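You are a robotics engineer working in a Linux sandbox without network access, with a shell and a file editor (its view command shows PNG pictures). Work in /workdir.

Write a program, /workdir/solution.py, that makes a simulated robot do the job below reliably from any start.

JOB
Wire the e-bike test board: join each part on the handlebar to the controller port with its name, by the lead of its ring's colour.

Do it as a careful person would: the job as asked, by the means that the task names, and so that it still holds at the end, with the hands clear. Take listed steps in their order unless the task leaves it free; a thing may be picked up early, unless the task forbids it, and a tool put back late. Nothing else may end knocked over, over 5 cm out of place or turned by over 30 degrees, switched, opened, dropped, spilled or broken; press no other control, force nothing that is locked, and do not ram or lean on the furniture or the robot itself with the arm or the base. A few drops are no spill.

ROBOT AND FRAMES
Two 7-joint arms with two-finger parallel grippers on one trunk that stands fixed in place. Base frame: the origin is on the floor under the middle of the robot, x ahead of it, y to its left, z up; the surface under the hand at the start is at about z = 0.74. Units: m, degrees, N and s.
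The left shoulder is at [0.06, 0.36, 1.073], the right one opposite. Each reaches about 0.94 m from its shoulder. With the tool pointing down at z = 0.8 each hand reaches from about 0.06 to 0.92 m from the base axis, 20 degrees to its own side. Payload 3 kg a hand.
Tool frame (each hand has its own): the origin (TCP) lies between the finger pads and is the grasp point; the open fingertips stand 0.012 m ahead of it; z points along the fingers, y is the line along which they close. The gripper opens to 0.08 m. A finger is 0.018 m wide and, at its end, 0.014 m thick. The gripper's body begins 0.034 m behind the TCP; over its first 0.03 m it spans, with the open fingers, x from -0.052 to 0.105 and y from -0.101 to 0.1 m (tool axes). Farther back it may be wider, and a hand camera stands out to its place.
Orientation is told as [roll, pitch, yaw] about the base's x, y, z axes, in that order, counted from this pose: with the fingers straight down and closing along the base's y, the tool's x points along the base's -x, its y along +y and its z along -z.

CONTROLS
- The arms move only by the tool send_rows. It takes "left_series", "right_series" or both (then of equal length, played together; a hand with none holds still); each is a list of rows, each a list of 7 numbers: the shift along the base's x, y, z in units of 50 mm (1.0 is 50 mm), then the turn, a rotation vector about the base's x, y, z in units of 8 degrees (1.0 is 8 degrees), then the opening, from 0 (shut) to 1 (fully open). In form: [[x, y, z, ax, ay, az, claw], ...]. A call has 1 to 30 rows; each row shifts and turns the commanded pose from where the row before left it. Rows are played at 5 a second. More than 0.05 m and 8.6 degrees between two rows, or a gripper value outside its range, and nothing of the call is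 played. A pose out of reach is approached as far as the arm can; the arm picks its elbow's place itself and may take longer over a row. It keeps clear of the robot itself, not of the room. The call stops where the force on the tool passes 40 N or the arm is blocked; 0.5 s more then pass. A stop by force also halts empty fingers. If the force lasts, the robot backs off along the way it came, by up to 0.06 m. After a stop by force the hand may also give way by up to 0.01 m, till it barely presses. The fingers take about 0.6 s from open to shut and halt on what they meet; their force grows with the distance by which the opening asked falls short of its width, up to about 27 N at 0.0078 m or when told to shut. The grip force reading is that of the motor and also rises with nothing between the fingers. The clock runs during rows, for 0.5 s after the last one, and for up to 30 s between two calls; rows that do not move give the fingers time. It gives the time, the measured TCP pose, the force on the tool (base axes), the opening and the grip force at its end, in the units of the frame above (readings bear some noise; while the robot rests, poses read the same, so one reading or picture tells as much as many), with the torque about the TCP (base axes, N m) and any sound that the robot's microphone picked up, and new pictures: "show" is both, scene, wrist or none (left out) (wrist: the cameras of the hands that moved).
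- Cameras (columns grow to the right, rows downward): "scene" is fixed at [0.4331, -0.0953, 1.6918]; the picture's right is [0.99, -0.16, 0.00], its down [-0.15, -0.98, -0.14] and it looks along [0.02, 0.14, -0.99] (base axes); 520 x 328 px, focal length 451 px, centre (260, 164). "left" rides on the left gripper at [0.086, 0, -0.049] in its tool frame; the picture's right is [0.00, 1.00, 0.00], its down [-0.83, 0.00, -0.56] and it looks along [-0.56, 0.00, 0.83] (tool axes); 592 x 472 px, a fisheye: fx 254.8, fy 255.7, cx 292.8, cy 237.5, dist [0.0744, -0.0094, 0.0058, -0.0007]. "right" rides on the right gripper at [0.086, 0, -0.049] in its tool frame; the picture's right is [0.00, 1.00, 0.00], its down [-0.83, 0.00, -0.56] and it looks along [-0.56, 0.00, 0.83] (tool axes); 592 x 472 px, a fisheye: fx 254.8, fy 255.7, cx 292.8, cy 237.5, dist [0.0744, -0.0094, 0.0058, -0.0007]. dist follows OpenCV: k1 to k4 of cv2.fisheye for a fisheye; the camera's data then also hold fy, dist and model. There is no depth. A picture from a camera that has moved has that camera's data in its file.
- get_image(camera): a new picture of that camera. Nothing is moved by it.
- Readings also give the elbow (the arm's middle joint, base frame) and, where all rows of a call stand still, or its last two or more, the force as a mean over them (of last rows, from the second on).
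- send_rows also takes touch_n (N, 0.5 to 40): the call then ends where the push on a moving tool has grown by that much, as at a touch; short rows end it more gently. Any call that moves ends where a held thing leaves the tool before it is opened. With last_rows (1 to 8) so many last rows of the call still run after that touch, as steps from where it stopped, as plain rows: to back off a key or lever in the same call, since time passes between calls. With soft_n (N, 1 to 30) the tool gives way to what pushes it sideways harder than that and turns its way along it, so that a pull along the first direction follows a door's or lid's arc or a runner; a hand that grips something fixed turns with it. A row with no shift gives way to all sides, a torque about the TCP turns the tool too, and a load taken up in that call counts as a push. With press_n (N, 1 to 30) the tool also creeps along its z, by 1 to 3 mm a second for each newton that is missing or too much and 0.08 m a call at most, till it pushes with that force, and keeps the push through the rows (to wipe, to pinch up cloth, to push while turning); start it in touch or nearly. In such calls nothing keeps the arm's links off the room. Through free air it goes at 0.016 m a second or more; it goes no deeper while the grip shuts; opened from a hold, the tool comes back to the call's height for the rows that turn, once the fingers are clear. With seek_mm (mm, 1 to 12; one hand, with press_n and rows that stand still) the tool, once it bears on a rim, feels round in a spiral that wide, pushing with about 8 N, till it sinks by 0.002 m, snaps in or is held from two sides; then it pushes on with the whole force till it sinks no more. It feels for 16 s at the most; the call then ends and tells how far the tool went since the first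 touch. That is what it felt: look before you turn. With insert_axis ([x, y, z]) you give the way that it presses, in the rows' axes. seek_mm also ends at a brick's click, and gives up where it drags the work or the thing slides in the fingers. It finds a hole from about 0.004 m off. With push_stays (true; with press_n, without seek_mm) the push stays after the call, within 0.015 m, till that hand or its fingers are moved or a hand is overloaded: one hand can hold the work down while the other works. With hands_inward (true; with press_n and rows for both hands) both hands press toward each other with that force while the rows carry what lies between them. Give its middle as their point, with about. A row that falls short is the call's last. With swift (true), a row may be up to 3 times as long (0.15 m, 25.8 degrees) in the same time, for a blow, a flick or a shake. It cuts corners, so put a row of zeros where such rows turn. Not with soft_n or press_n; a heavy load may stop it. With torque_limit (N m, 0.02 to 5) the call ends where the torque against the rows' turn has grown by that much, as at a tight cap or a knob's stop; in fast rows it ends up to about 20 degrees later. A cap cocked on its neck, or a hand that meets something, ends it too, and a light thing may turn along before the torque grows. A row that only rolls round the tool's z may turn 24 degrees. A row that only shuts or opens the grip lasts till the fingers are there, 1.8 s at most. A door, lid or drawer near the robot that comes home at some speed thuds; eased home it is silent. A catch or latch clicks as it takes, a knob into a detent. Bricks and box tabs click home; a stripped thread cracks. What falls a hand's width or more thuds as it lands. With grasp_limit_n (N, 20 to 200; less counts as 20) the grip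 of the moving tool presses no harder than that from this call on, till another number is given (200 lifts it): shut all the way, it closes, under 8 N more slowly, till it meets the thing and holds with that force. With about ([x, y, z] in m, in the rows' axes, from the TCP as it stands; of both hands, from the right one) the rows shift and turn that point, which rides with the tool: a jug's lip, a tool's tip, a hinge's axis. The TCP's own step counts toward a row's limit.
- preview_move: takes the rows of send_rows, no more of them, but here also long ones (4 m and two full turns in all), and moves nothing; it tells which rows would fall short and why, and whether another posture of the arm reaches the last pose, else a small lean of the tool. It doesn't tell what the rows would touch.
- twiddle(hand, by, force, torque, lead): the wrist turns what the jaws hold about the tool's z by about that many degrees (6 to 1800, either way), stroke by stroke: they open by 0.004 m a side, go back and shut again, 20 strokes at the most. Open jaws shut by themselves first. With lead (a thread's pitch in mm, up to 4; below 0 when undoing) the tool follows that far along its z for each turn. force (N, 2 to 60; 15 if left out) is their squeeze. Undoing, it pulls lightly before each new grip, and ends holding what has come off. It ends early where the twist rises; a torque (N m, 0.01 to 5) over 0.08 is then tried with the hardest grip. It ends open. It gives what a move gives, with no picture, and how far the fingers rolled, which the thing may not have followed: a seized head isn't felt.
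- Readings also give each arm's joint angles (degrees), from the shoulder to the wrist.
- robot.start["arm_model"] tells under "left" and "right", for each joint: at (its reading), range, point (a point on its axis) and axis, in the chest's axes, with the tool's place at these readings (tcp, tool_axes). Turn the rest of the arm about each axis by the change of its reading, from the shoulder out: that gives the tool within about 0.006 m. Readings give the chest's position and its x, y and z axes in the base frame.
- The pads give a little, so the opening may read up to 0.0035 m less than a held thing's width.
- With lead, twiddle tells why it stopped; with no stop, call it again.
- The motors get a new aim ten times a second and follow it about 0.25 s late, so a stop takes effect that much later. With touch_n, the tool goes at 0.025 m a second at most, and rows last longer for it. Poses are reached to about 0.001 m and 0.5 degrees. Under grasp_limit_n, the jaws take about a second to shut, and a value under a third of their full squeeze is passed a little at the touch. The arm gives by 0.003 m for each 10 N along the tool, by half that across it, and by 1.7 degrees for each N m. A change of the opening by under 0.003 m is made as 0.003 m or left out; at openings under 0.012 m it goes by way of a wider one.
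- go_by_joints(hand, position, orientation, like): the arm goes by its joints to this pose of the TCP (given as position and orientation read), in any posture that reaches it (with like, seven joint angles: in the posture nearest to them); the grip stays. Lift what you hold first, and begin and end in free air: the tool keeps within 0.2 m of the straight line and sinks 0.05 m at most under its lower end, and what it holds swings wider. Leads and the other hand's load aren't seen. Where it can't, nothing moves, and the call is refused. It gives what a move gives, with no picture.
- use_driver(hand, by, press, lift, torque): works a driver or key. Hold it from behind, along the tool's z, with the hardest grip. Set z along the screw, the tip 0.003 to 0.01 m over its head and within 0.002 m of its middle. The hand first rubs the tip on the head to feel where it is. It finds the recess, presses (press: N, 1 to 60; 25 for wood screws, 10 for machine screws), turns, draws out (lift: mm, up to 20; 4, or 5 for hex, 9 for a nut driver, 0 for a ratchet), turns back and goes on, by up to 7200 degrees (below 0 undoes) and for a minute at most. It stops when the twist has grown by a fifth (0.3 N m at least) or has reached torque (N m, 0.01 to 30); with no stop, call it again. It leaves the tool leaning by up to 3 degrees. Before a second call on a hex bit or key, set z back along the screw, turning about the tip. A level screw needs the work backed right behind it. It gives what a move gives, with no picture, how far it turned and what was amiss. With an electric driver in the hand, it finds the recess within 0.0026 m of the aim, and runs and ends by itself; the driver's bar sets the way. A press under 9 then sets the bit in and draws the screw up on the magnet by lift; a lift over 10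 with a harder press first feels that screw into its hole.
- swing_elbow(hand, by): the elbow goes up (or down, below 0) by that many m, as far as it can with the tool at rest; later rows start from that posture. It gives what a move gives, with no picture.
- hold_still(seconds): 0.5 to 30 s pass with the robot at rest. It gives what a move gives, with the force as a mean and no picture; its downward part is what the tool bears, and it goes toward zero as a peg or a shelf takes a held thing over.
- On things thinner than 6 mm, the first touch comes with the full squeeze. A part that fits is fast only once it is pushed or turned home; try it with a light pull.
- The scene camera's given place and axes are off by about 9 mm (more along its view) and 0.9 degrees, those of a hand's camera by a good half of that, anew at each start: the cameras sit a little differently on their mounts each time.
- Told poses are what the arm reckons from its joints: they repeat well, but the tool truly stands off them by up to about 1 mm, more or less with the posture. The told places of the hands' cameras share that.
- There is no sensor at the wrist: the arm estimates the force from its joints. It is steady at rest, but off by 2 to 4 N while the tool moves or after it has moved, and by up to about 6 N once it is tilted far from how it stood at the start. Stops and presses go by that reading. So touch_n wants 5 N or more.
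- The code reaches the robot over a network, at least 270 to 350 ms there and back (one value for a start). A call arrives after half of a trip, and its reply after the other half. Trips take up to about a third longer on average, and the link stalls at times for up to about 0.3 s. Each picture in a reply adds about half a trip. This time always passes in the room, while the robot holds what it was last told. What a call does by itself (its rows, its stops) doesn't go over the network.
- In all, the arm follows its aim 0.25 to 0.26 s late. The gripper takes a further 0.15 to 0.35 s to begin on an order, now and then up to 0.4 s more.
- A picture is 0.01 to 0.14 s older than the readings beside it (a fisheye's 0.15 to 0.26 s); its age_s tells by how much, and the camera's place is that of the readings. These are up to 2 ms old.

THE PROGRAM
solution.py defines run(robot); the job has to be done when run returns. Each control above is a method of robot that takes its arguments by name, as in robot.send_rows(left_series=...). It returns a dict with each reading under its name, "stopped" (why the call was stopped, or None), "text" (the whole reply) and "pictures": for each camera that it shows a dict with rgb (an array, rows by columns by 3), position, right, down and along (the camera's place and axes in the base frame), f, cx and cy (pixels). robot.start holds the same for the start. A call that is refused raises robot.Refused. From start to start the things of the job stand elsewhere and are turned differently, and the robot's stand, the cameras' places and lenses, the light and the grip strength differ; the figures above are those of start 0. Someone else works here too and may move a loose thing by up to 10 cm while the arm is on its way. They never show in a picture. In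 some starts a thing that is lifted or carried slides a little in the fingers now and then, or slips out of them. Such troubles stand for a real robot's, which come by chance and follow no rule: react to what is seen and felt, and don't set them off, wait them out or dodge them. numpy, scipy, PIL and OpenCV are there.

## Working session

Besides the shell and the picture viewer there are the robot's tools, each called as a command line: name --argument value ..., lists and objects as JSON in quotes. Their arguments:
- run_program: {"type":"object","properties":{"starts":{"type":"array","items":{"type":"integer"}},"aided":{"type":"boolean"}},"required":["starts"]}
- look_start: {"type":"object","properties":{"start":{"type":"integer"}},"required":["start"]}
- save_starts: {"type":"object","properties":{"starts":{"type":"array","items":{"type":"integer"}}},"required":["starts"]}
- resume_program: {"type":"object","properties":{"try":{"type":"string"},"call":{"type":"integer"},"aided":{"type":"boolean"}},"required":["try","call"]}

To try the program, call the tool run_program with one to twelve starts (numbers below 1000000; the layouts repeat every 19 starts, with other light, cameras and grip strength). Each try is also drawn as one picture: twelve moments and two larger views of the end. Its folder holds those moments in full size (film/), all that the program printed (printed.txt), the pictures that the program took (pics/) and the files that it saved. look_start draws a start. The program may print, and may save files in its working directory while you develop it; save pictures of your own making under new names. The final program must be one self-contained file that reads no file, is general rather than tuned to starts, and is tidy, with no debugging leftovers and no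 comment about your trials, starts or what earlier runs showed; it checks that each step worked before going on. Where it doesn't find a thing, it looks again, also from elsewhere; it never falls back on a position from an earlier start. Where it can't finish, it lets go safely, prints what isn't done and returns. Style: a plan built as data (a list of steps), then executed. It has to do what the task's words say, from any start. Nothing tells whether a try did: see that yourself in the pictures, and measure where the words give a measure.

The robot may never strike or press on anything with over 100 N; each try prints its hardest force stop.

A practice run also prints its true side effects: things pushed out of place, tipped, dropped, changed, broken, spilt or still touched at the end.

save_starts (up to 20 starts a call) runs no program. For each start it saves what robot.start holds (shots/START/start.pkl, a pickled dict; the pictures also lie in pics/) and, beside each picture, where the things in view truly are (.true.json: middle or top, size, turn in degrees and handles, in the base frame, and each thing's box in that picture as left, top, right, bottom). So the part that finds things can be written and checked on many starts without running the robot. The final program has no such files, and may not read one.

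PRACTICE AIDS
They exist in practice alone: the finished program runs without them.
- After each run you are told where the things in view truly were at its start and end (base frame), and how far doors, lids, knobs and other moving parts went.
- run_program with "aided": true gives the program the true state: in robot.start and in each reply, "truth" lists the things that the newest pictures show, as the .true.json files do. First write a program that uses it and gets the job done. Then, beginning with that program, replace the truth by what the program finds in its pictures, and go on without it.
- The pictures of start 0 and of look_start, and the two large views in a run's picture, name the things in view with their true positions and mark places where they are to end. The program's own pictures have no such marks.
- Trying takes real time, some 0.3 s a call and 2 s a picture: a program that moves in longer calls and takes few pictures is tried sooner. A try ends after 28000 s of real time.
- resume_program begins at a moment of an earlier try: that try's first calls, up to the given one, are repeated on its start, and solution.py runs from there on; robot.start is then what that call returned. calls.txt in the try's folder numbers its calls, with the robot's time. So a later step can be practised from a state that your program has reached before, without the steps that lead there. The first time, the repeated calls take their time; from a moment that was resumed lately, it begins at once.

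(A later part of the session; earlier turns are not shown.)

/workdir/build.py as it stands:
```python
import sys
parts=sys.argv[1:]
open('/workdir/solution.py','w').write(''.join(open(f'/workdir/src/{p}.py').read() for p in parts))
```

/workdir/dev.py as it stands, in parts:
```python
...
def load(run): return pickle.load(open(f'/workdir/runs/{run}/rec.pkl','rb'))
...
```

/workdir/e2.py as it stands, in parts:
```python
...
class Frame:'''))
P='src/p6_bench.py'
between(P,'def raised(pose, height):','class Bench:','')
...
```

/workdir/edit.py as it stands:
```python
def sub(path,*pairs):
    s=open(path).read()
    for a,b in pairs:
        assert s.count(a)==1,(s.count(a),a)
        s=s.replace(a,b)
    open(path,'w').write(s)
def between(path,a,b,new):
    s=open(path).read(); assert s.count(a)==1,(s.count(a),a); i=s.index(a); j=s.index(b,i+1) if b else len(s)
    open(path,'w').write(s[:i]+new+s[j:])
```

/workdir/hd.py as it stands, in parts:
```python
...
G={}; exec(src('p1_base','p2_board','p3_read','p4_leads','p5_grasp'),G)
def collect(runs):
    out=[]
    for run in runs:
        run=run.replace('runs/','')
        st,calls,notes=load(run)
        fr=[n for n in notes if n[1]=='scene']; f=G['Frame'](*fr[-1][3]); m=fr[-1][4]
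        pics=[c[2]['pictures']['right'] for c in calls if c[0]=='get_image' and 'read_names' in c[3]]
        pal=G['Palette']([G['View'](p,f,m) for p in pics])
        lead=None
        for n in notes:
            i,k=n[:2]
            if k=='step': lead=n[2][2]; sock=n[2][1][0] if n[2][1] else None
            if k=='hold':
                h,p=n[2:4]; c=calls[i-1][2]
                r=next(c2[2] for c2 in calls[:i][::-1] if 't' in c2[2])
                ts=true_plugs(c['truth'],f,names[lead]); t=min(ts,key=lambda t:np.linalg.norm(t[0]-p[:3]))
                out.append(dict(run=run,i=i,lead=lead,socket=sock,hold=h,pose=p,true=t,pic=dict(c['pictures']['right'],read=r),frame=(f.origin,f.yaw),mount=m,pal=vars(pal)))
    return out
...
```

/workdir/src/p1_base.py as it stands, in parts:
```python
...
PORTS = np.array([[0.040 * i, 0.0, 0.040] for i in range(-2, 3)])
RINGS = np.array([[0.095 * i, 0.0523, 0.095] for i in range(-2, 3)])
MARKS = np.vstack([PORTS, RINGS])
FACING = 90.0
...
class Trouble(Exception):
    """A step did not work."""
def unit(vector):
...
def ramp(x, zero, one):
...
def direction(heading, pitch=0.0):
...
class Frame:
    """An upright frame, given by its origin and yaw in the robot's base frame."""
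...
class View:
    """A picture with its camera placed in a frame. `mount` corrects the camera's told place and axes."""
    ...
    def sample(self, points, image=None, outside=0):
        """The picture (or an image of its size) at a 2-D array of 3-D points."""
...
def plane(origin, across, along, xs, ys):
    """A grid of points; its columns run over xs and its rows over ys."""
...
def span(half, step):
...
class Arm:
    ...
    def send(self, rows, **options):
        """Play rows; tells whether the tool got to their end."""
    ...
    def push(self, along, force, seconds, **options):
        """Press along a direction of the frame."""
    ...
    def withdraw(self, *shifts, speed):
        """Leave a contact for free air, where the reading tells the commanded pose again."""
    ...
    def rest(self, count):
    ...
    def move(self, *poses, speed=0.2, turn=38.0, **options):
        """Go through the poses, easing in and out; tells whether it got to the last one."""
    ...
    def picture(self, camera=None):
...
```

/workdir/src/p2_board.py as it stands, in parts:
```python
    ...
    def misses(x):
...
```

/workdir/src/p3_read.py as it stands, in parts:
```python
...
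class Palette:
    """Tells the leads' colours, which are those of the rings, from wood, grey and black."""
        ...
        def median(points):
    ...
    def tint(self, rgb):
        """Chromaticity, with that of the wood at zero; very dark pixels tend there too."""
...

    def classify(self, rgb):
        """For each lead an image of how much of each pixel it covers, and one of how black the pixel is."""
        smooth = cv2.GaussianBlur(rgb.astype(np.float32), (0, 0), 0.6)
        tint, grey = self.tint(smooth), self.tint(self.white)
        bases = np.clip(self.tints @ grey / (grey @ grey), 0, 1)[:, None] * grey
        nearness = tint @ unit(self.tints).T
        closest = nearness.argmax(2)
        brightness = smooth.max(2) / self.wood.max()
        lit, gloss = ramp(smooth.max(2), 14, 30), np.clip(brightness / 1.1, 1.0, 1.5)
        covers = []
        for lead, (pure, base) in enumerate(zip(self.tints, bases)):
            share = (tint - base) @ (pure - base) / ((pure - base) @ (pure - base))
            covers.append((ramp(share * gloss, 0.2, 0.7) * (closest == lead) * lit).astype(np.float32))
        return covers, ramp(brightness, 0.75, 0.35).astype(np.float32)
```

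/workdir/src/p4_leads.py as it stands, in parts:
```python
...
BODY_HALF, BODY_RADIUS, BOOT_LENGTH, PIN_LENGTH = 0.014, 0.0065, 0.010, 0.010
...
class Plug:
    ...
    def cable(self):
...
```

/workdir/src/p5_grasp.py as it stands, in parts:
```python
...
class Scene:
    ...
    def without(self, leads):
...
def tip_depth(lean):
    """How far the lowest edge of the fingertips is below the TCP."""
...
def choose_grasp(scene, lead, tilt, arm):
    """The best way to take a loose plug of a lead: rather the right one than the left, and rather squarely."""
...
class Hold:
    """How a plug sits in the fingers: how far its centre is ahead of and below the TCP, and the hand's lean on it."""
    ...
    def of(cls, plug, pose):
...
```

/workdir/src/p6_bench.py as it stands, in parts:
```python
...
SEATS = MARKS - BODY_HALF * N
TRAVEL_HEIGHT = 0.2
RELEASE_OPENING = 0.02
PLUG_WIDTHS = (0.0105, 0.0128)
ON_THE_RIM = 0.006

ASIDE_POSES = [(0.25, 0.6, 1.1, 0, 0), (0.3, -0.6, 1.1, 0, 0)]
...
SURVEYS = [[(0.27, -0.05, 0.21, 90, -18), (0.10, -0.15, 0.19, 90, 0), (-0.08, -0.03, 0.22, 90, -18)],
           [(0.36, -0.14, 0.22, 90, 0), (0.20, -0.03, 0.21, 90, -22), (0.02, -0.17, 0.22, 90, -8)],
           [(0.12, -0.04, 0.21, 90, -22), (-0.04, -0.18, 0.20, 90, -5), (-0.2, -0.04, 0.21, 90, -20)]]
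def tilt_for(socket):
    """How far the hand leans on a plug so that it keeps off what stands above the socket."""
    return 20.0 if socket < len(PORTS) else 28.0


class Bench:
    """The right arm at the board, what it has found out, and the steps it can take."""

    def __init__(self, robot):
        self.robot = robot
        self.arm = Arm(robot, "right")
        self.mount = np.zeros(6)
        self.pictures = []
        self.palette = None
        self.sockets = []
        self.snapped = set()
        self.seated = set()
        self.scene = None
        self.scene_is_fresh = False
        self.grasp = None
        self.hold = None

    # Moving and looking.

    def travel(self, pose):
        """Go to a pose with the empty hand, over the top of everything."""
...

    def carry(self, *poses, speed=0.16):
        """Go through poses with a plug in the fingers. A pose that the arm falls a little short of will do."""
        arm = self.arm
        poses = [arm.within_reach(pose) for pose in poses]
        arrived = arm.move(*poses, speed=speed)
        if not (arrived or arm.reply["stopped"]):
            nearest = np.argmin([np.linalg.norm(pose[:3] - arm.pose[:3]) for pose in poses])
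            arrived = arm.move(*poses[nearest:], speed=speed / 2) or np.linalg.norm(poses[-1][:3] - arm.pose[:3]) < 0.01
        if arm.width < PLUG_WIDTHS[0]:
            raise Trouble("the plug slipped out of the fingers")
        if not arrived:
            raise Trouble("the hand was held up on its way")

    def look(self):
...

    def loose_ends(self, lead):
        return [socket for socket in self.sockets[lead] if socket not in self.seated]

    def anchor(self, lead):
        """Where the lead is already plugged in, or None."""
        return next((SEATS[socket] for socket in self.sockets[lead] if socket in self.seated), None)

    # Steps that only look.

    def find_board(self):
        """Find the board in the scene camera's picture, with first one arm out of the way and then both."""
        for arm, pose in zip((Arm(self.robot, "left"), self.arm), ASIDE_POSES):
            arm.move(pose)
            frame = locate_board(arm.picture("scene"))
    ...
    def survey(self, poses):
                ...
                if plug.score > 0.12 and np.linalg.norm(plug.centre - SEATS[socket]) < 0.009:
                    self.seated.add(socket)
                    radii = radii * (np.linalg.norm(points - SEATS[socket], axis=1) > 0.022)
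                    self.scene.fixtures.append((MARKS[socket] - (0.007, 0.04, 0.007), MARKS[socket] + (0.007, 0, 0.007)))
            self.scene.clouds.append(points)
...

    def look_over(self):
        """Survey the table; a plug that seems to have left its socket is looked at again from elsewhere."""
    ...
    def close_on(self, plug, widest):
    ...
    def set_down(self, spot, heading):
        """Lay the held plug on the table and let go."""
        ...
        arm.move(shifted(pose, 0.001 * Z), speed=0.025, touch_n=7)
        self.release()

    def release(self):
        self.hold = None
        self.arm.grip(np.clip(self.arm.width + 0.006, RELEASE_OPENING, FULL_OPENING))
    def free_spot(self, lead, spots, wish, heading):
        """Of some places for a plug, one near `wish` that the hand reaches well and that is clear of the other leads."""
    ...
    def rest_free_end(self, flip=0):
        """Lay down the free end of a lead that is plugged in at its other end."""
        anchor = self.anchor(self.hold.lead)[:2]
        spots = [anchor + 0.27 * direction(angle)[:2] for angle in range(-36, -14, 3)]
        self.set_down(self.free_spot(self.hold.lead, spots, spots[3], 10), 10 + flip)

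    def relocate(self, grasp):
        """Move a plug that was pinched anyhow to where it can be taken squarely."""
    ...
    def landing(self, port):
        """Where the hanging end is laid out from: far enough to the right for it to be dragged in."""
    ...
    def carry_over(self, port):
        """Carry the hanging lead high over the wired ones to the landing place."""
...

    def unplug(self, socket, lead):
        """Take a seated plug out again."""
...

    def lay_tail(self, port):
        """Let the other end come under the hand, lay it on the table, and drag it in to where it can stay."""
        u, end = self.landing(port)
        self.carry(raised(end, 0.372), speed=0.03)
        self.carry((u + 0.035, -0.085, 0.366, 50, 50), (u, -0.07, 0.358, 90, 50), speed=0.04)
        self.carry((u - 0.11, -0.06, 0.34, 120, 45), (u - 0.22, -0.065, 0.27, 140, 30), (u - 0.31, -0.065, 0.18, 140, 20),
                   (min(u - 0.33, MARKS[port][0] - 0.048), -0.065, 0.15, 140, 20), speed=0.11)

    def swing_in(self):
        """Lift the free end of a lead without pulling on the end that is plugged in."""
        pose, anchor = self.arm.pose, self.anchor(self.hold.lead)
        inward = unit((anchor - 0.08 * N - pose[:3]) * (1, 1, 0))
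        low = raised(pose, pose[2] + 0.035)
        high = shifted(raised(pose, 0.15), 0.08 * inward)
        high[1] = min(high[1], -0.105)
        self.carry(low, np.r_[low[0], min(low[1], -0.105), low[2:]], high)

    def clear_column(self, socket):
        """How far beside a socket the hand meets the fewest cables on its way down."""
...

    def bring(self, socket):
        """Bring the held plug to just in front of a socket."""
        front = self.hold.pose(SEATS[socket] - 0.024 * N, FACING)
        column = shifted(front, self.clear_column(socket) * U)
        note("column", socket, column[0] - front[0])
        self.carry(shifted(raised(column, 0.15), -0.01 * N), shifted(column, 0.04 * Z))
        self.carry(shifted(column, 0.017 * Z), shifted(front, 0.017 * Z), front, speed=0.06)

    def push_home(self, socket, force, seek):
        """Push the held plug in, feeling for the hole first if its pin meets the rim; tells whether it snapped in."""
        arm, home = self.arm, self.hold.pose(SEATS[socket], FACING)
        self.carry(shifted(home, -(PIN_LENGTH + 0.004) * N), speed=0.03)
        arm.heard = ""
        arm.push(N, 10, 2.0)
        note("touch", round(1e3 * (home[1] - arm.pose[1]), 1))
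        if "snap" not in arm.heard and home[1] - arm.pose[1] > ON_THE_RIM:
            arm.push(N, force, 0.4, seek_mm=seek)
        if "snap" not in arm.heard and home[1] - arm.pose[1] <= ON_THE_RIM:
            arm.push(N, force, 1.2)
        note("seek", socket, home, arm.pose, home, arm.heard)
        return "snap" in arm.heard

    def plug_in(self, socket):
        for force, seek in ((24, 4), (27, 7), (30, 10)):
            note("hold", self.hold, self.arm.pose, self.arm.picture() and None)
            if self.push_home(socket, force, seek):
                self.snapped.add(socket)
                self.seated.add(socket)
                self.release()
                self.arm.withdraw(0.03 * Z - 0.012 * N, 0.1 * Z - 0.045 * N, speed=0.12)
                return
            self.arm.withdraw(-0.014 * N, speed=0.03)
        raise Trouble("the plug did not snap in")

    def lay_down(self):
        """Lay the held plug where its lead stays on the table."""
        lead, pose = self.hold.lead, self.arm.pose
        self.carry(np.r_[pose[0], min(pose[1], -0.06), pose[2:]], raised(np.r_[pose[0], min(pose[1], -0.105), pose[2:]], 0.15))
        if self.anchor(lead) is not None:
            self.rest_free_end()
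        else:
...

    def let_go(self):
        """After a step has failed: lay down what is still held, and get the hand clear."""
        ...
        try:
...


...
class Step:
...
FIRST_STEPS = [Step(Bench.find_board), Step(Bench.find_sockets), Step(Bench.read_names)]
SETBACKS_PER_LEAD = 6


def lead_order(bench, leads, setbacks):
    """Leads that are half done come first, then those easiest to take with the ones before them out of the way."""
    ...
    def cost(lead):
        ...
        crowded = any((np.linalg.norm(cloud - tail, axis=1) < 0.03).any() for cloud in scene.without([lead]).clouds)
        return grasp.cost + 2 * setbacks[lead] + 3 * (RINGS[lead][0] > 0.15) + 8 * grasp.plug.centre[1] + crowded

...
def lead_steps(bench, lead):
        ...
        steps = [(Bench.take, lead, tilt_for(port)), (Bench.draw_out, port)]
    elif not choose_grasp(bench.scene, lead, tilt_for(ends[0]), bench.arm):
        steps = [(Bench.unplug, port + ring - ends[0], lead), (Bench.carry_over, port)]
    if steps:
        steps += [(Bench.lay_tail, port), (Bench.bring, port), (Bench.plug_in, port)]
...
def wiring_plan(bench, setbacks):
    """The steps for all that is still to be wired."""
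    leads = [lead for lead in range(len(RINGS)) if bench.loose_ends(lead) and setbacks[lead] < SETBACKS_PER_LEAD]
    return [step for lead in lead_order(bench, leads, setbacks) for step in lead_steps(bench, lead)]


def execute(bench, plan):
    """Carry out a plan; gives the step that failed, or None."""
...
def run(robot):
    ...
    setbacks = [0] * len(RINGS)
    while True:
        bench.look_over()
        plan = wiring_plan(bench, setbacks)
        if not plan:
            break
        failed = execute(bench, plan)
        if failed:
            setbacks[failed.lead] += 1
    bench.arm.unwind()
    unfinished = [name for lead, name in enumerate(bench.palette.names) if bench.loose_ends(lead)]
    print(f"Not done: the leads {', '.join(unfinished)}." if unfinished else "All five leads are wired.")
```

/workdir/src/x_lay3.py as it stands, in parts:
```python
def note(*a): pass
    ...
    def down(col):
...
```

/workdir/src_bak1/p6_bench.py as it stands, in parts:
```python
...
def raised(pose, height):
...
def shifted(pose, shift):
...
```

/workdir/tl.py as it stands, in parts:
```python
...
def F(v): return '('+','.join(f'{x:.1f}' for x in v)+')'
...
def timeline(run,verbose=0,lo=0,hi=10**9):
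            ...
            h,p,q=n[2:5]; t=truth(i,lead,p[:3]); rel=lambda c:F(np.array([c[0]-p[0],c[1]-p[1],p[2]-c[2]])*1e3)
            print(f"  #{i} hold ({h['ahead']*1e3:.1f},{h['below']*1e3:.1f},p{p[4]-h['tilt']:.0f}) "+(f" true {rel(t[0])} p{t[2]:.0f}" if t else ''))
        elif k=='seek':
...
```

```bash
cd /workdir; python - <<'E'
from edit import *
sub('hd.py',("pic=dict(c['pictures']['right'],read=r)","pic=dict(c['pictures']['right'],read=r,truth=c['truth'])"))
E
python hd.py; python t_tail.py
```

```text
259
-42 27 (-56,-252,-143) 027_start111 416
-40 0 (248,-127,7) 027_start112 295
-35 0 (-147,34,95) 027_start109 324
-34 14 (178,-139,7) 027_start98 362
-30 13 (-45,-243,-151) 027_start111 497
-27 16 (-68,-251,-151) 027_start106 206
-19 21 (-21,-256,-157) 027_start110 127
-10 9 (206,-133,6) 027_start111 369
-10 3 (-47,-260,-150) 027_start98 127
-10 9 (197,-135,7) 027_start102 268
-10 9 (199,-139,7) 017_start5 223
-10 6 (214,-130,7) 027_start106 272
-8 6 (200,-141,7) 027_start108 245
-7 11 (201,-135,6) 027_start110 322
-6 6 (205,-131,6) 027_start111 323
-3 16 (201,-143,7) 017_start6 243
-1 2 (229,-123,6) 027_start111 134
0 0 (249,-125,7) 017_start0 30
0 0 (250,-129,7) 017_start0 75
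0 0 (231,-136,7) 017_start0 119
0 0 (248,-135,7) 017_start0 180
0 0 (-51,-260,-151) 017_start0 224
0 0 (210,-137,7) 017_start0 301
0 0 (211,-138,7) 017_start0 306
0 0 (198,-139,7) 017_start1 223
0 0 (200,-139,7) 017_start1 228
0 0 (249,-135,7) 017_start2 30
0 0 (40,-250,-154) 017_start2 75
0 0 (225,-145,7) 017_start2 119
0 0 (230,-171,7) 017_start2 164
0 0 (209,-172,8) 017_start8 290
0 0 (-19,-254,-156) 017_start9 30
0 0 (-19,-255,-152) 017_start9 81
0 0 (250,-129,7) 017_start9 130
0 0 (248,-145,7) 017_start9 175
0 0 (236,-118,7) 017_start9 212
0 0 (242,-133,7) 017_start9 273
0 0 (236,-127,7) 027_start105 64
0 0 (247,-115,8) 027_start105 142
0 0 (234,-150,7) 027_start105 241
0 0 (248,-127,7) 027_start105 334
0 0 (251,-119,7) 027_start105 398
0 0 (294,-129,14) 027_start106 427
0 0 (276,-206,7) 027_start106 484
0 0 (240,-132,6) 027_start107 56
0 0 (249,-123,6) 027_start107 105
0 0 (231,-128,6) 027_start107 269
0 0 (248,-122,7) 027_start109 30
0 0 (235,-131,7) 027_start109 209
0 0 (210,-128,7) 027_start109 413
0 0 (250,-154,6) 027_start110 252
0 0 (252,-154,6) 027_start110 258
0 0 (201,-135,6) 027_start110 328
0 0 (254,-167,6) 027_start111 92
0 0 (258,-165,6) 027_start111 99
0 0 (230,-124,6) 027_start111 139
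0 0 (230,-73,6) 027_start111 194
0 0 (203,-131,6) 027_start111 328
0 0 (203,-131,6) 027_start111 333
0 0 (207,-135,6) 027_start111 374
0 0 (211,-138,6) 027_start111 381
0 0 (244,-121,7) 027_start112 30
0 0 (228,-131,7) 027_start112 181
0 0 (197,-142,7) 027_start112 230
0 0 (241,-130,7) 027_start113 30
0 0 (257,-119,9) 027_start113 86
0 0 (236,-126,7) 027_start113 134
0 0 (236,-126,7) 027_start113 140
0 0 (250,-127,7) 027_start113 190
0 0 (224,-127,7) 027_start113 261
0 0 (248,-121,7) 027_start99 37
2 6 (227,-143,7) 017_start7 74
4 6 (226,-129,7) 017_start5 75
5 0 (246,-131,6) 027_start107 49
5 4 (247,-121,7) 027_start99 30
7 5 (245,-137,7) 027_start106 79
8 9 (229,-123,7) 027_start102 78
8 13 (242,-145,6) 027_start110 181
8 6 (233,-139,7) 027_start108 134
8 5 (245,-135,7) 017_start5 30
9 9 (245,-133,7) 017_start7 30
9 2 (249,-135,8) 017_start8 200
10 6 (247,-125,7) 027_start106 30
11 5 (237,-132,8) 017_start8 245
11 3 (250,-123,7) 027_start98 30
11 6 (237,-132,7) 017_start5 179
11 8 (83,-249,-141) 027_start99 372
11 18 (233,-135,7) 017_start6 139
12 6 (236,-131,7) 017_start1 119
12 0 (242,-155,7) 027_start109 135
12 6 (237,-130,7) 027_start98 180
12 5 (250,-120,7) 027_start108 85
13 7 (245,-129,6) 027_start111 258
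14 7 (65,-261,-142) 027_start99 320
15 6 (250,-126,7) 027_start99 78
15 13 (245,-132,6) 027_start110 30
16 7 (233,-104,7) 027_start99 463
16 21 (250,-128,7) 017_start6 30
16 3 (245,-135,7) 027_start109 365
16 5 (249,-128,7) 027_start98 79
17 8 (250,-115,7) 027_start108 30
18 14 (250,-125,7) 027_start102 141
18 26 (242,-137,7) 017_start6 200
19 13 (250,-154,6) 027_start110 246
19 7 (246,-120,7) 027_start108 198
20 14 (232,-133,7) 017_start7 313
20 5 (248,-129,7) 017_start1 75
21 24 (248,-123,7) 017_start6 75
22 10 (257,-166,7) 017_start5 120
22 15 (256,-141,6) 027_start110 79
22 12 (256,-133,10) 027_start99 209
23 7 (259,-167,6) 027_start111 85
24 21 (251,-121,7) 027_start102 205
24 25 (247,-124,7) 017_start6 80
24 8 (263,-155,6) 027_start111 30
24 10 (248,-125,7) 027_start99 424
25 15 (259,-164,7) 027_start102 30
25 11 (240,-131,7) 027_start109 202
25 4 (261,-165,7) 027_start109 81
26 1 (252,-115,7) 017_start2 223
29 12 (264,-159,7) 017_start1 30
30 12 (257,-117,7) 027_start98 245
31 14 (263,-111,8) 017_start8 64
35 0 (249,-137,6) 027_start107 155
37 16 (267,-162,8) 017_start8 140
38 8 (262,-117,7) 017_start1 180
40 0 (18,-254,-155) 017_start2 80
40 0 (12,-254,-155) 017_start2 85
41 17 (237,-132,7) 027_start106 157
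42 0 (274,-124,7) 017_start9 317
43 7 (271,-176,6) 027_start107 203
44 0 (246,-127,7) 027_start105 329
44 0 (249,-109,7) 027_start112 118
44 3 (241,-131,7) 027_start109 214
44 4 (254,-121,7) 027_start99 42
46 22 (234,-74,6) 027_start111 187
47 23 (268,-135,7) 017_start7 235
48 3 (274,-121,7) 017_start2 267
52 16 (274,-148,8) 027_start99 143
57 21 (275,-125,7) 017_start7 373
66 0 (223,-127,7) 027_start113 255
[ 0.   0.9 24. ]
```

```bash
cd /workdir; rm -rf src_bak2; cp -r src src_bak2; python - <<'E'
from edit import *
# palette chroma
sub('src/p3_read.py',('''    def classify(self, rgb):''','''    def chroma(self, rgb, lead):
        """How much of a lead's colour is in some pixels; grey and black have none."""
        return ((rgb / self.white) @ unit(self.tints[lead] - self.tint(self.white))).clip(0)

    def classify(self, rgb):'''))
s=open('src/p5_grasp.py').read()
s+='''
    def seen(self, view, palette, pose):
        """The hold as the hand camera shows it while the plug faces the board; None where it is not made out.

        Down the plug's middle line there are three edges: the tops of its body, of its black boot and of its cable.
        """
        plug, heights = self.plug(pose), span(0.026, 0.0002)
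        rear = plug.centre - BODY_HALF * plug.axis
        chroma = palette.chroma(view.sample(plane(rear, U, Z, span(0.0012, 0.0004), heights)).mean(1), self.lead)
        slope = ndimage.gaussian_filter1d(chroma, 2, order=1)
        slope /= ndimage.maximum_filter1d(chroma, 15) + 0.12 * chroma.max() + 1e-6
        lift, pitch = np.meshgrid(span(0.009, 0.0001), np.radians(np.arange(-14, 28, 0.5)))
        _, behind, above = (view.position - rear) * (1, -1, 1)

        def edge(ahead, radius):
            n = BODY_HALF + ahead * np.cos(pitch) - radius * np.sin(pitch)
            z = lift + ahead * np.sin(pitch) + radius * np.cos(pitch)
            return np.interp(above + (z - above) * behind / (behind + n), heights, slope)

        match = edge(-BODY_HALF, 0.0045) - edge(BODY_HALF, BODY_RADIUS) - 0.5 * edge(-BODY_HALF - BOOT_LENGTH, 0.0024)
        best = np.unravel_index(match.argmax(), match.shape)
        if match[best] < 0.16:
            return None
        return Hold.of(Plug(self.lead, plug.centre + lift[best] * Z, plug.heading, math.degrees(pitch[best])), pose)
'''
open('src/p5_grasp.py','w').write(s)
E
cat > t_hold2.py <<'E'
from hd import *
globals().update({k:v for k,v in G.items() if not k.startswith('__')})
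D=pickle.load(open('holds.pkl','rb')); R=[]
for d in D:
    if d['socket']>=5 and d['run'][:3] in ('017','027'): continue
    pal=Palette.__new__(Palette); vars(pal).update(d['pal'])
    V=View(d['pic'],Frame(*d['frame']),d['mount']); h=Hold(**d['hold']).seen(V,pal,d['pose']); t=d['true']
    if h is None: print('none',d['run'],d['i'],t[2]); continue
    P=h.plug(d['pose']); R.append((d['run'],d['i'],d['socket'],(P.centre[2]-t[0][2])*1e3,P.pitch-t[2],t[2]))
A=np.array([r[2:] for r in R])
for m in (A[:,0]<5,A[:,0]>=5):
    if m.any(): print(m.sum(),np.percentile(A[m,1],[2,16,50,84,98]),np.percentile(A[m,2],[2,16,50,84,98]))
for r in R:
    if abs(r[3])>1.7 or abs(r[4])>2: print(r[:3],F(r[3:]))
E
python t_hold2.py
```

```text
none 027_start111 381 -60
none 027_start99 42 -22
140 [-1.4 -0.9 -0.3  0.3  0.8] [-1.  -0.5  0.   0.5  1. ]
('027_start111', 99, 1) (-2.2,1.0,24.0)
```

```bash
cd /workdir; python - <<'E'
from edit import *
P='src/p6_bench.py'
sub(P,
("ON_THE_RIM = 0.006\n","ON_THE_RIM = 0.008\n"),
('''    return 20.0 if socket < len(PORTS) else 28.0
''','''    return 20.0 if socket < len(PORTS) else 28.0


def has_room(socket, hold):
    """Whether a plug is held well enough, and at a lean that the hand has room for at a socket."""
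    least = 6.0 if socket < len(PORTS) else 17.5
    return least <= hold.tilt <= tilt_for(socket) + 10 and hold.below < tip_depth(hold.tilt) - 0.0015
'''),
('''        self.seated = set()
        self.scene = None
''','''        self.seated = set()
        self.pressed = set()
        self.depths = {}
        self.columns = {}
        self.misses = []
        self.scene = None
'''),
('''        self.hold = None

    # Moving and looking.
''','''        self.hold = None
        self.way_out = []

    # Moving and looking.
'''),
("    def carry(self, *poses, speed=0.16):","    def carry(self, *poses, speed=0.16, turn=38.0):"),
("        arrived = arm.move(*poses, speed=speed)\n","        arrived = arm.move(*poses, speed=speed, turn=turn)\n"),
('''    # Steps that only look.
''','''    def has_crept(self, socket):
        """Whether a seated plug looks less deep than it did just after it was pushed in."""
        depths = self.depths.get(socket)
        return bool(depths) and depths[0] - depths[-1] > 0.0012

    def home(self, socket, hold):
        """The tool pose at which a held plug is seated, corrected by where the earlier ones went home."""
        return shifted(hold.pose(SEATS[socket], FACING), np.median(self.misses, 0) if self.misses else 0.0)

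    def clear_column(self, socket, lead):
        """How far beside a socket the hand meets the fewest cables on its way down."""
        u, n, z = (np.vstack(self.scene.without([lead]).clouds) - MARKS[socket]).T
        u = u[(n > -0.07) & (n < -0.005) & (z > 0.012)]
        return min(span(0.06, 0.005), key=lambda aside: ramp(abs(u - aside), 0.028, 0.012).sum() + 500 * abs(aside))

    def way_in(self, socket, hold, aside):
        """Poses down a column beside a socket, and across to a little before and above it."""
        before = shifted(self.home(socket, hold), 0.018 * Z - 0.024 * N)
        column = shifted(before, aside * U)
        return [raised(shifted(column, 0.027 * Z - 0.01 * N), 0.13), shifted(column, 0.022 * Z), column, before]

    # Steps that only look.
'''),
('''                    self.seated.add(socket)
                    radii''','''                    self.seated.add(socket)
                    self.depths[socket].append(plug.centre[1])
                    radii'''),
('''        anchor = self.anchor(self.hold.lead)[:2]
        spots = [anchor + 0.27 * direction(angle)[:2] for angle in range(-36, -14, 3)]
        self.set_down(self.free_spot(self.hold.lead, spots, spots[3], 10), 10 + flip)
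''','''        anchor = self.anchor(self.hold.lead)
        reach, turn = (0.27, 0) if anchor[2] < 0.06 else (0.23, -20)
        spots = [anchor[:2] + reach * direction(angle + turn)[:2] for angle in range(-33, -14, 3)]
        self.set_down(self.free_spot(self.hold.lead, spots, spots[2], 10), 10 + flip)
'''),
)
between(P,"    def unplug(self, socket, lead):","    def swing_in(self):",'''    def lay_tail(self, port):
        """Let the other end come under the hand, lay it on the table, and drag it in to where it can stay.

        The hand goes past its column and turns to the board on its way back, so that the cable is slack by then.
        """
        u, end = self.landing(port)
        column = MARKS[port][0] + self.clear_column(port, self.hold.lead)
        self.carry(raised(end, 0.372), speed=0.03)
        self.carry((u + 0.035, -0.085, 0.366, 50, 50), (u, -0.07, 0.358, 90, 50), speed=0.04)
        self.carry((u - 0.11, -0.06, 0.34, 120, 45), (u - 0.22, -0.065, 0.27, 140, 30), (u - 0.31, -0.065, 0.18, 140, 20),
                   (min(u - 0.33, column - 0.048), -0.065, 0.15, 140, 20), speed=0.11)
        self.arm.send(self.arm.rest(5))
        self.carry((column - 0.01, -0.065, 0.13, 135, 20), speed=0.05)

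''')
between(P,"    def clear_column(self, socket):","    def let_go(self):",'''    def bring(self, socket):
        """Bring the held plug to a little before and above a socket."""
        self.columns[socket] = self.clear_column(socket, self.hold.lead)
        note("column", socket, self.columns[socket])
        way = self.way_in(socket, self.hold, self.columns[socket])
        self.carry(*way[:2], speed=0.1, turn=25.0)
        self.way_out = way[::-1]
        self.carry(*way[2:], speed=0.06)

    def check_hold(self, socket):
        """See whether the plug has shifted in the fingers."""
        arm = self.arm
        hold = self.hold.seen(View(arm.picture(), arm.frame, self.mount), self.palette, arm.pose)
        note("hold", self.hold, arm.pose, hold)
        self.hold = hold or self.hold
        if not (hold is None or has_room(socket, hold)):
            raise Trouble("the plug has shifted too far in the fingers")

    def push_home(self, socket, force, seek):
        """Push the held plug in, feeling for the hole first if its pin meets the rim; tells whether it snapped in."""
        arm, home = self.arm, self.home(socket, self.hold)
        self.carry(shifted(home, -0.024 * N), shifted(home, -(PIN_LENGTH + 0.005) * N), speed=0.03)
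        arm.heard = ""
        arm.push(N, 10, 2.0)
        note("touch", round(1e3 * (home[1] - arm.pose[1]), 1))
        if "snap" not in arm.heard and home[1] - arm.pose[1] > ON_THE_RIM:
            arm.push(N, force, 0.4, seek_mm=seek)
        if "snap" not in arm.heard and home[1] - arm.pose[1] <= ON_THE_RIM:
            arm.push(N, force, 1.2)
        note("seek", socket, home, arm.pose, home, arm.heard)
        return "snap" in arm.heard

    def plug_in(self, socket):
        arm = self.arm
        for force, seek in ((24, 4), (27, 7), (30, 10)):
            self.check_hold(socket)
            if self.push_home(socket, force, seek):
                self.misses.append(arm.pose[:3] - self.hold.pose(SEATS[socket], FACING)[:3])
                self.snapped.add(socket)
                self.seated.add(socket)
                self.pressed.clear()
                self.leave_seated(socket)
                return
            arm.withdraw(-0.017 * N, speed=0.03)
            self.carry(self.way_in(socket, self.hold, 0.0)[-1], speed=0.05)
        raise Trouble("the plug did not snap in")

    def leave_seated(self, socket):
        """Let go of a plug that has just been pushed home, and go out the way the hand came in."""
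        self.depths[socket] = []
        self.release()
        self.arm.withdraw(0.018 * Z - 0.008 * N, speed=0.06)
        self.arm.move(*self.way_out, speed=0.12)
        self.way_out = []

    def grip_seated(self, socket, lead, aside):
        arm, hold = self.arm, Hold(lead, 0.006, 0.0087, tilt_for(socket))
        way, home = self.way_in(socket, hold, aside), shifted(self.home(socket, hold), -0.001 * N)
        arm.opening, self.scene_is_fresh = RELEASE_OPENING, False
        if not (self.travel(way[0]) and arm.move(*way[1:], shifted(home, -0.01 * N), home, speed=0.05)):
            if arm.reply["stopped"] or np.linalg.norm(arm.pose[:3] - home[:3]) > 0.006:
                raise Trouble("the hand did not get to the seated plug")
        self.way_out = way[::-1]
        self.close_on(Plug(lead, SEATS[socket], FACING), PLUG_WIDTHS[1])

    def press_home(self, socket, lead):
        """Press a seated plug once more, in case a tug on its cable has drawn it out a little."""
        if socket in self.seated:
            self.grip_seated(socket, lead, self.clear_column(socket, lead))
            self.arm.push(N, 20, 1.6)
            note("pressed", socket, (1e3 * (self.arm.pose - self.home(socket, self.hold))[:3]).round(1))
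            self.leave_seated(socket)
        self.pressed.add(socket)

    def unplug(self, socket, lead):
        """Take a seated plug out again, by the way that its cable was led in."""
        self.grip_seated(socket, lead, self.columns[socket])
        self.snapped.discard(socket)
        self.seated.discard(socket)
        self.arm.withdraw(-0.024 * N, speed=0.02)
        self.carry_out()

    def carry_out(self):
        way, self.way_out = self.way_out, []
        self.carry(*way, raised(shifted(way[-1], -0.02 * N), 0.16), speed=0.08)

    def lay_down(self):
        """Lay the held plug where its lead stays on the table."""
        lead, pose = self.hold.lead, self.arm.pose
        if self.way_out:
            self.carry_out()
        elif pose[2] < 0.15:
            self.carry(raised(np.r_[pose[0], min(pose[1], -0.105), pose[2:]], 0.15))
        if self.anchor(lead) is not None:
            self.carry(raised(np.r_[self.arm.pose[0], -0.105, self.arm.pose[2:]], 0.15))
            self.rest_free_end()
        else:
            self.carry_over(2)
            self.lay_tail(2)
            spots = list(itertools.product(np.arange(-0.12, -0.06, 0.01), np.arange(-0.1, -0.155, -0.01)))
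            self.set_down(self.free_spot(lead, spots, (-0.08, -0.125), 175), 175)

''')
sub(P,('''            self.release()
        arm.move(raised(arm.pose, TRAVEL_HEIGHT))
''','''            self.release()
        self.way_out = []
        arm.move(raised(arm.pose, TRAVEL_HEIGHT))
'''),
("SETBACKS_PER_LEAD = 6\n","SETBACKS_PER_LEAD = 6\nMOST_ROUNDS = 30\n"),
("3 * (RINGS[lead][0] > 0.15)","6 * (RINGS[lead][0] > 0.15)"),
('''    elif not choose_grasp(bench.scene, lead, tilt_for(ends[0]), bench.arm):
        steps = [(Bench.unplug, port + ring - ends[0], lead), (Bench.carry_over, port)]
''','''    else:
        grasp = choose_grasp(bench.scene, lead, tilt_for(ends[0]), bench.arm)
        if grasp is None or (ends == [port] and not grasp.square):
            steps = [(Bench.unplug, port + ring - ends[0], lead), (Bench.carry_over, port)]
'''),
('''    """The steps for all that is still to be wired."""
    leads = [lead for lead in range(len(RINGS)) if bench.loose_ends(lead) and setbacks[lead] < SETBACKS_PER_LEAD]
    return [step for lead in lead_order(bench, leads, setbacks) for step in lead_steps(bench, lead)]
''','''    """The steps for all that is still to be wired, and then a last press on the plugs that may have been tugged."""
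    leads = [lead for lead in range(len(RINGS)) if setbacks[lead] < SETBACKS_PER_LEAD]
    order = lead_order(bench, filter(bench.loose_ends, leads), setbacks)
    steps = [step for lead in order for step in lead_steps(bench, lead)]
    ports, rings = ([(bench.sockets[lead][end], lead) for lead in leads] for end in (0, 1))
    steps += [Step(Bench.press_home, (port, lead), lead) for port, lead in ports if bench.has_crept(port)]
    return steps + [Step(Bench.press_home, (ring, lead), lead) for ring, lead in rings if steps or ring not in bench.pressed]
'''),
('''    while True:
        bench.look_over()
        plan = wiring_plan(bench, setbacks)
        if not plan:
            break
        failed = execute(bench, plan)
        if failed:
            setbacks[failed.lead] += 1
''','''    bench.look_over()
    for _ in range(MOST_ROUNDS):
        plan = wiring_plan(bench, setbacks)
        if not plan:
            break
        failed = execute(bench, plan)
        if failed:
            setbacks[failed.lead] += 1
        bench.look_over()
'''))
E
grep -n "def lift_out" -A4 src/p6_bench.py; sed -n '/def let_go/,/^# ---/p' src/p6_bench.py
```

```text
269:    def lift_out(self):
270-        """The first poses after a pick: up off the table, and out to where the hand can turn freely."""
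271-        pose = raised(self.arm.pose, self.arm.pose[2] + 0.035)
272-        return [pose, np.r_[pose[0], min(pose[1], -0.105), pose[2:]]]
273-
    def let_go(self):
        """After a step has failed: lay down what is still held, and get the hand clear."""
        arm = self.arm
        self.scene_is_fresh = False
        try:
            if self.hold and arm.width > PLUG_WIDTHS[0]:
                self.lay_down()
        except Trouble as trouble:
            print(f"While laying the plug down: {trouble}.")
        if arm.opening == 0.0:
            self.release()
        self.way_out = []
        arm.move(raised(arm.pose, TRAVEL_HEIGHT))


# ------------------------------------------------------------------------------------------------- plan
```

```bash
cd /workdir; python - <<'E'
from edit import *
sub('src/p6_bench.py',("""                    self.depths[socket].append(plug.centre[1])
""","""                    if poses is SURVEYS[0]:
                        self.depths[socket].append(plug.centre[1])
"""))
sub('tl.py',("""            print(f"  #{i} hold ({h['ahead']*1e3:.1f},{h['below']*1e3:.1f},p{p[4]-h['tilt']:.0f}) \"""","""            print(f"  #{i} hold ({h['ahead']*1e3:.1f},{h['below']*1e3:.1f},p{p[4]-h['tilt']:.0f}) "+(f"seen ({q['below']*1e3:.1f},p{p[4]-q['tilt']:.0f})" if q else 'unseen')+\"\""""))
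E
grep -n "hold (" tl.py; python build.py p1_base p2_board p3_read p4_leads p5_grasp p6_bench dev_rec; python -m pyflakes solution.py 2>/dev/null | head
```

```text
48:            print(f"  #{i} hold ({h['ahead']*1e3:.1f},{h['below']*1e3:.1f},p{p[4]-h['tilt']:.0f}) "+(f"seen ({q['below']*1e3:.1f},p{p[4]-q['tilt']:.0f})" if q else 'unseen')+""+(f" true {rel(t[0])} p{t[2]:.0f}" if t else ''))
```

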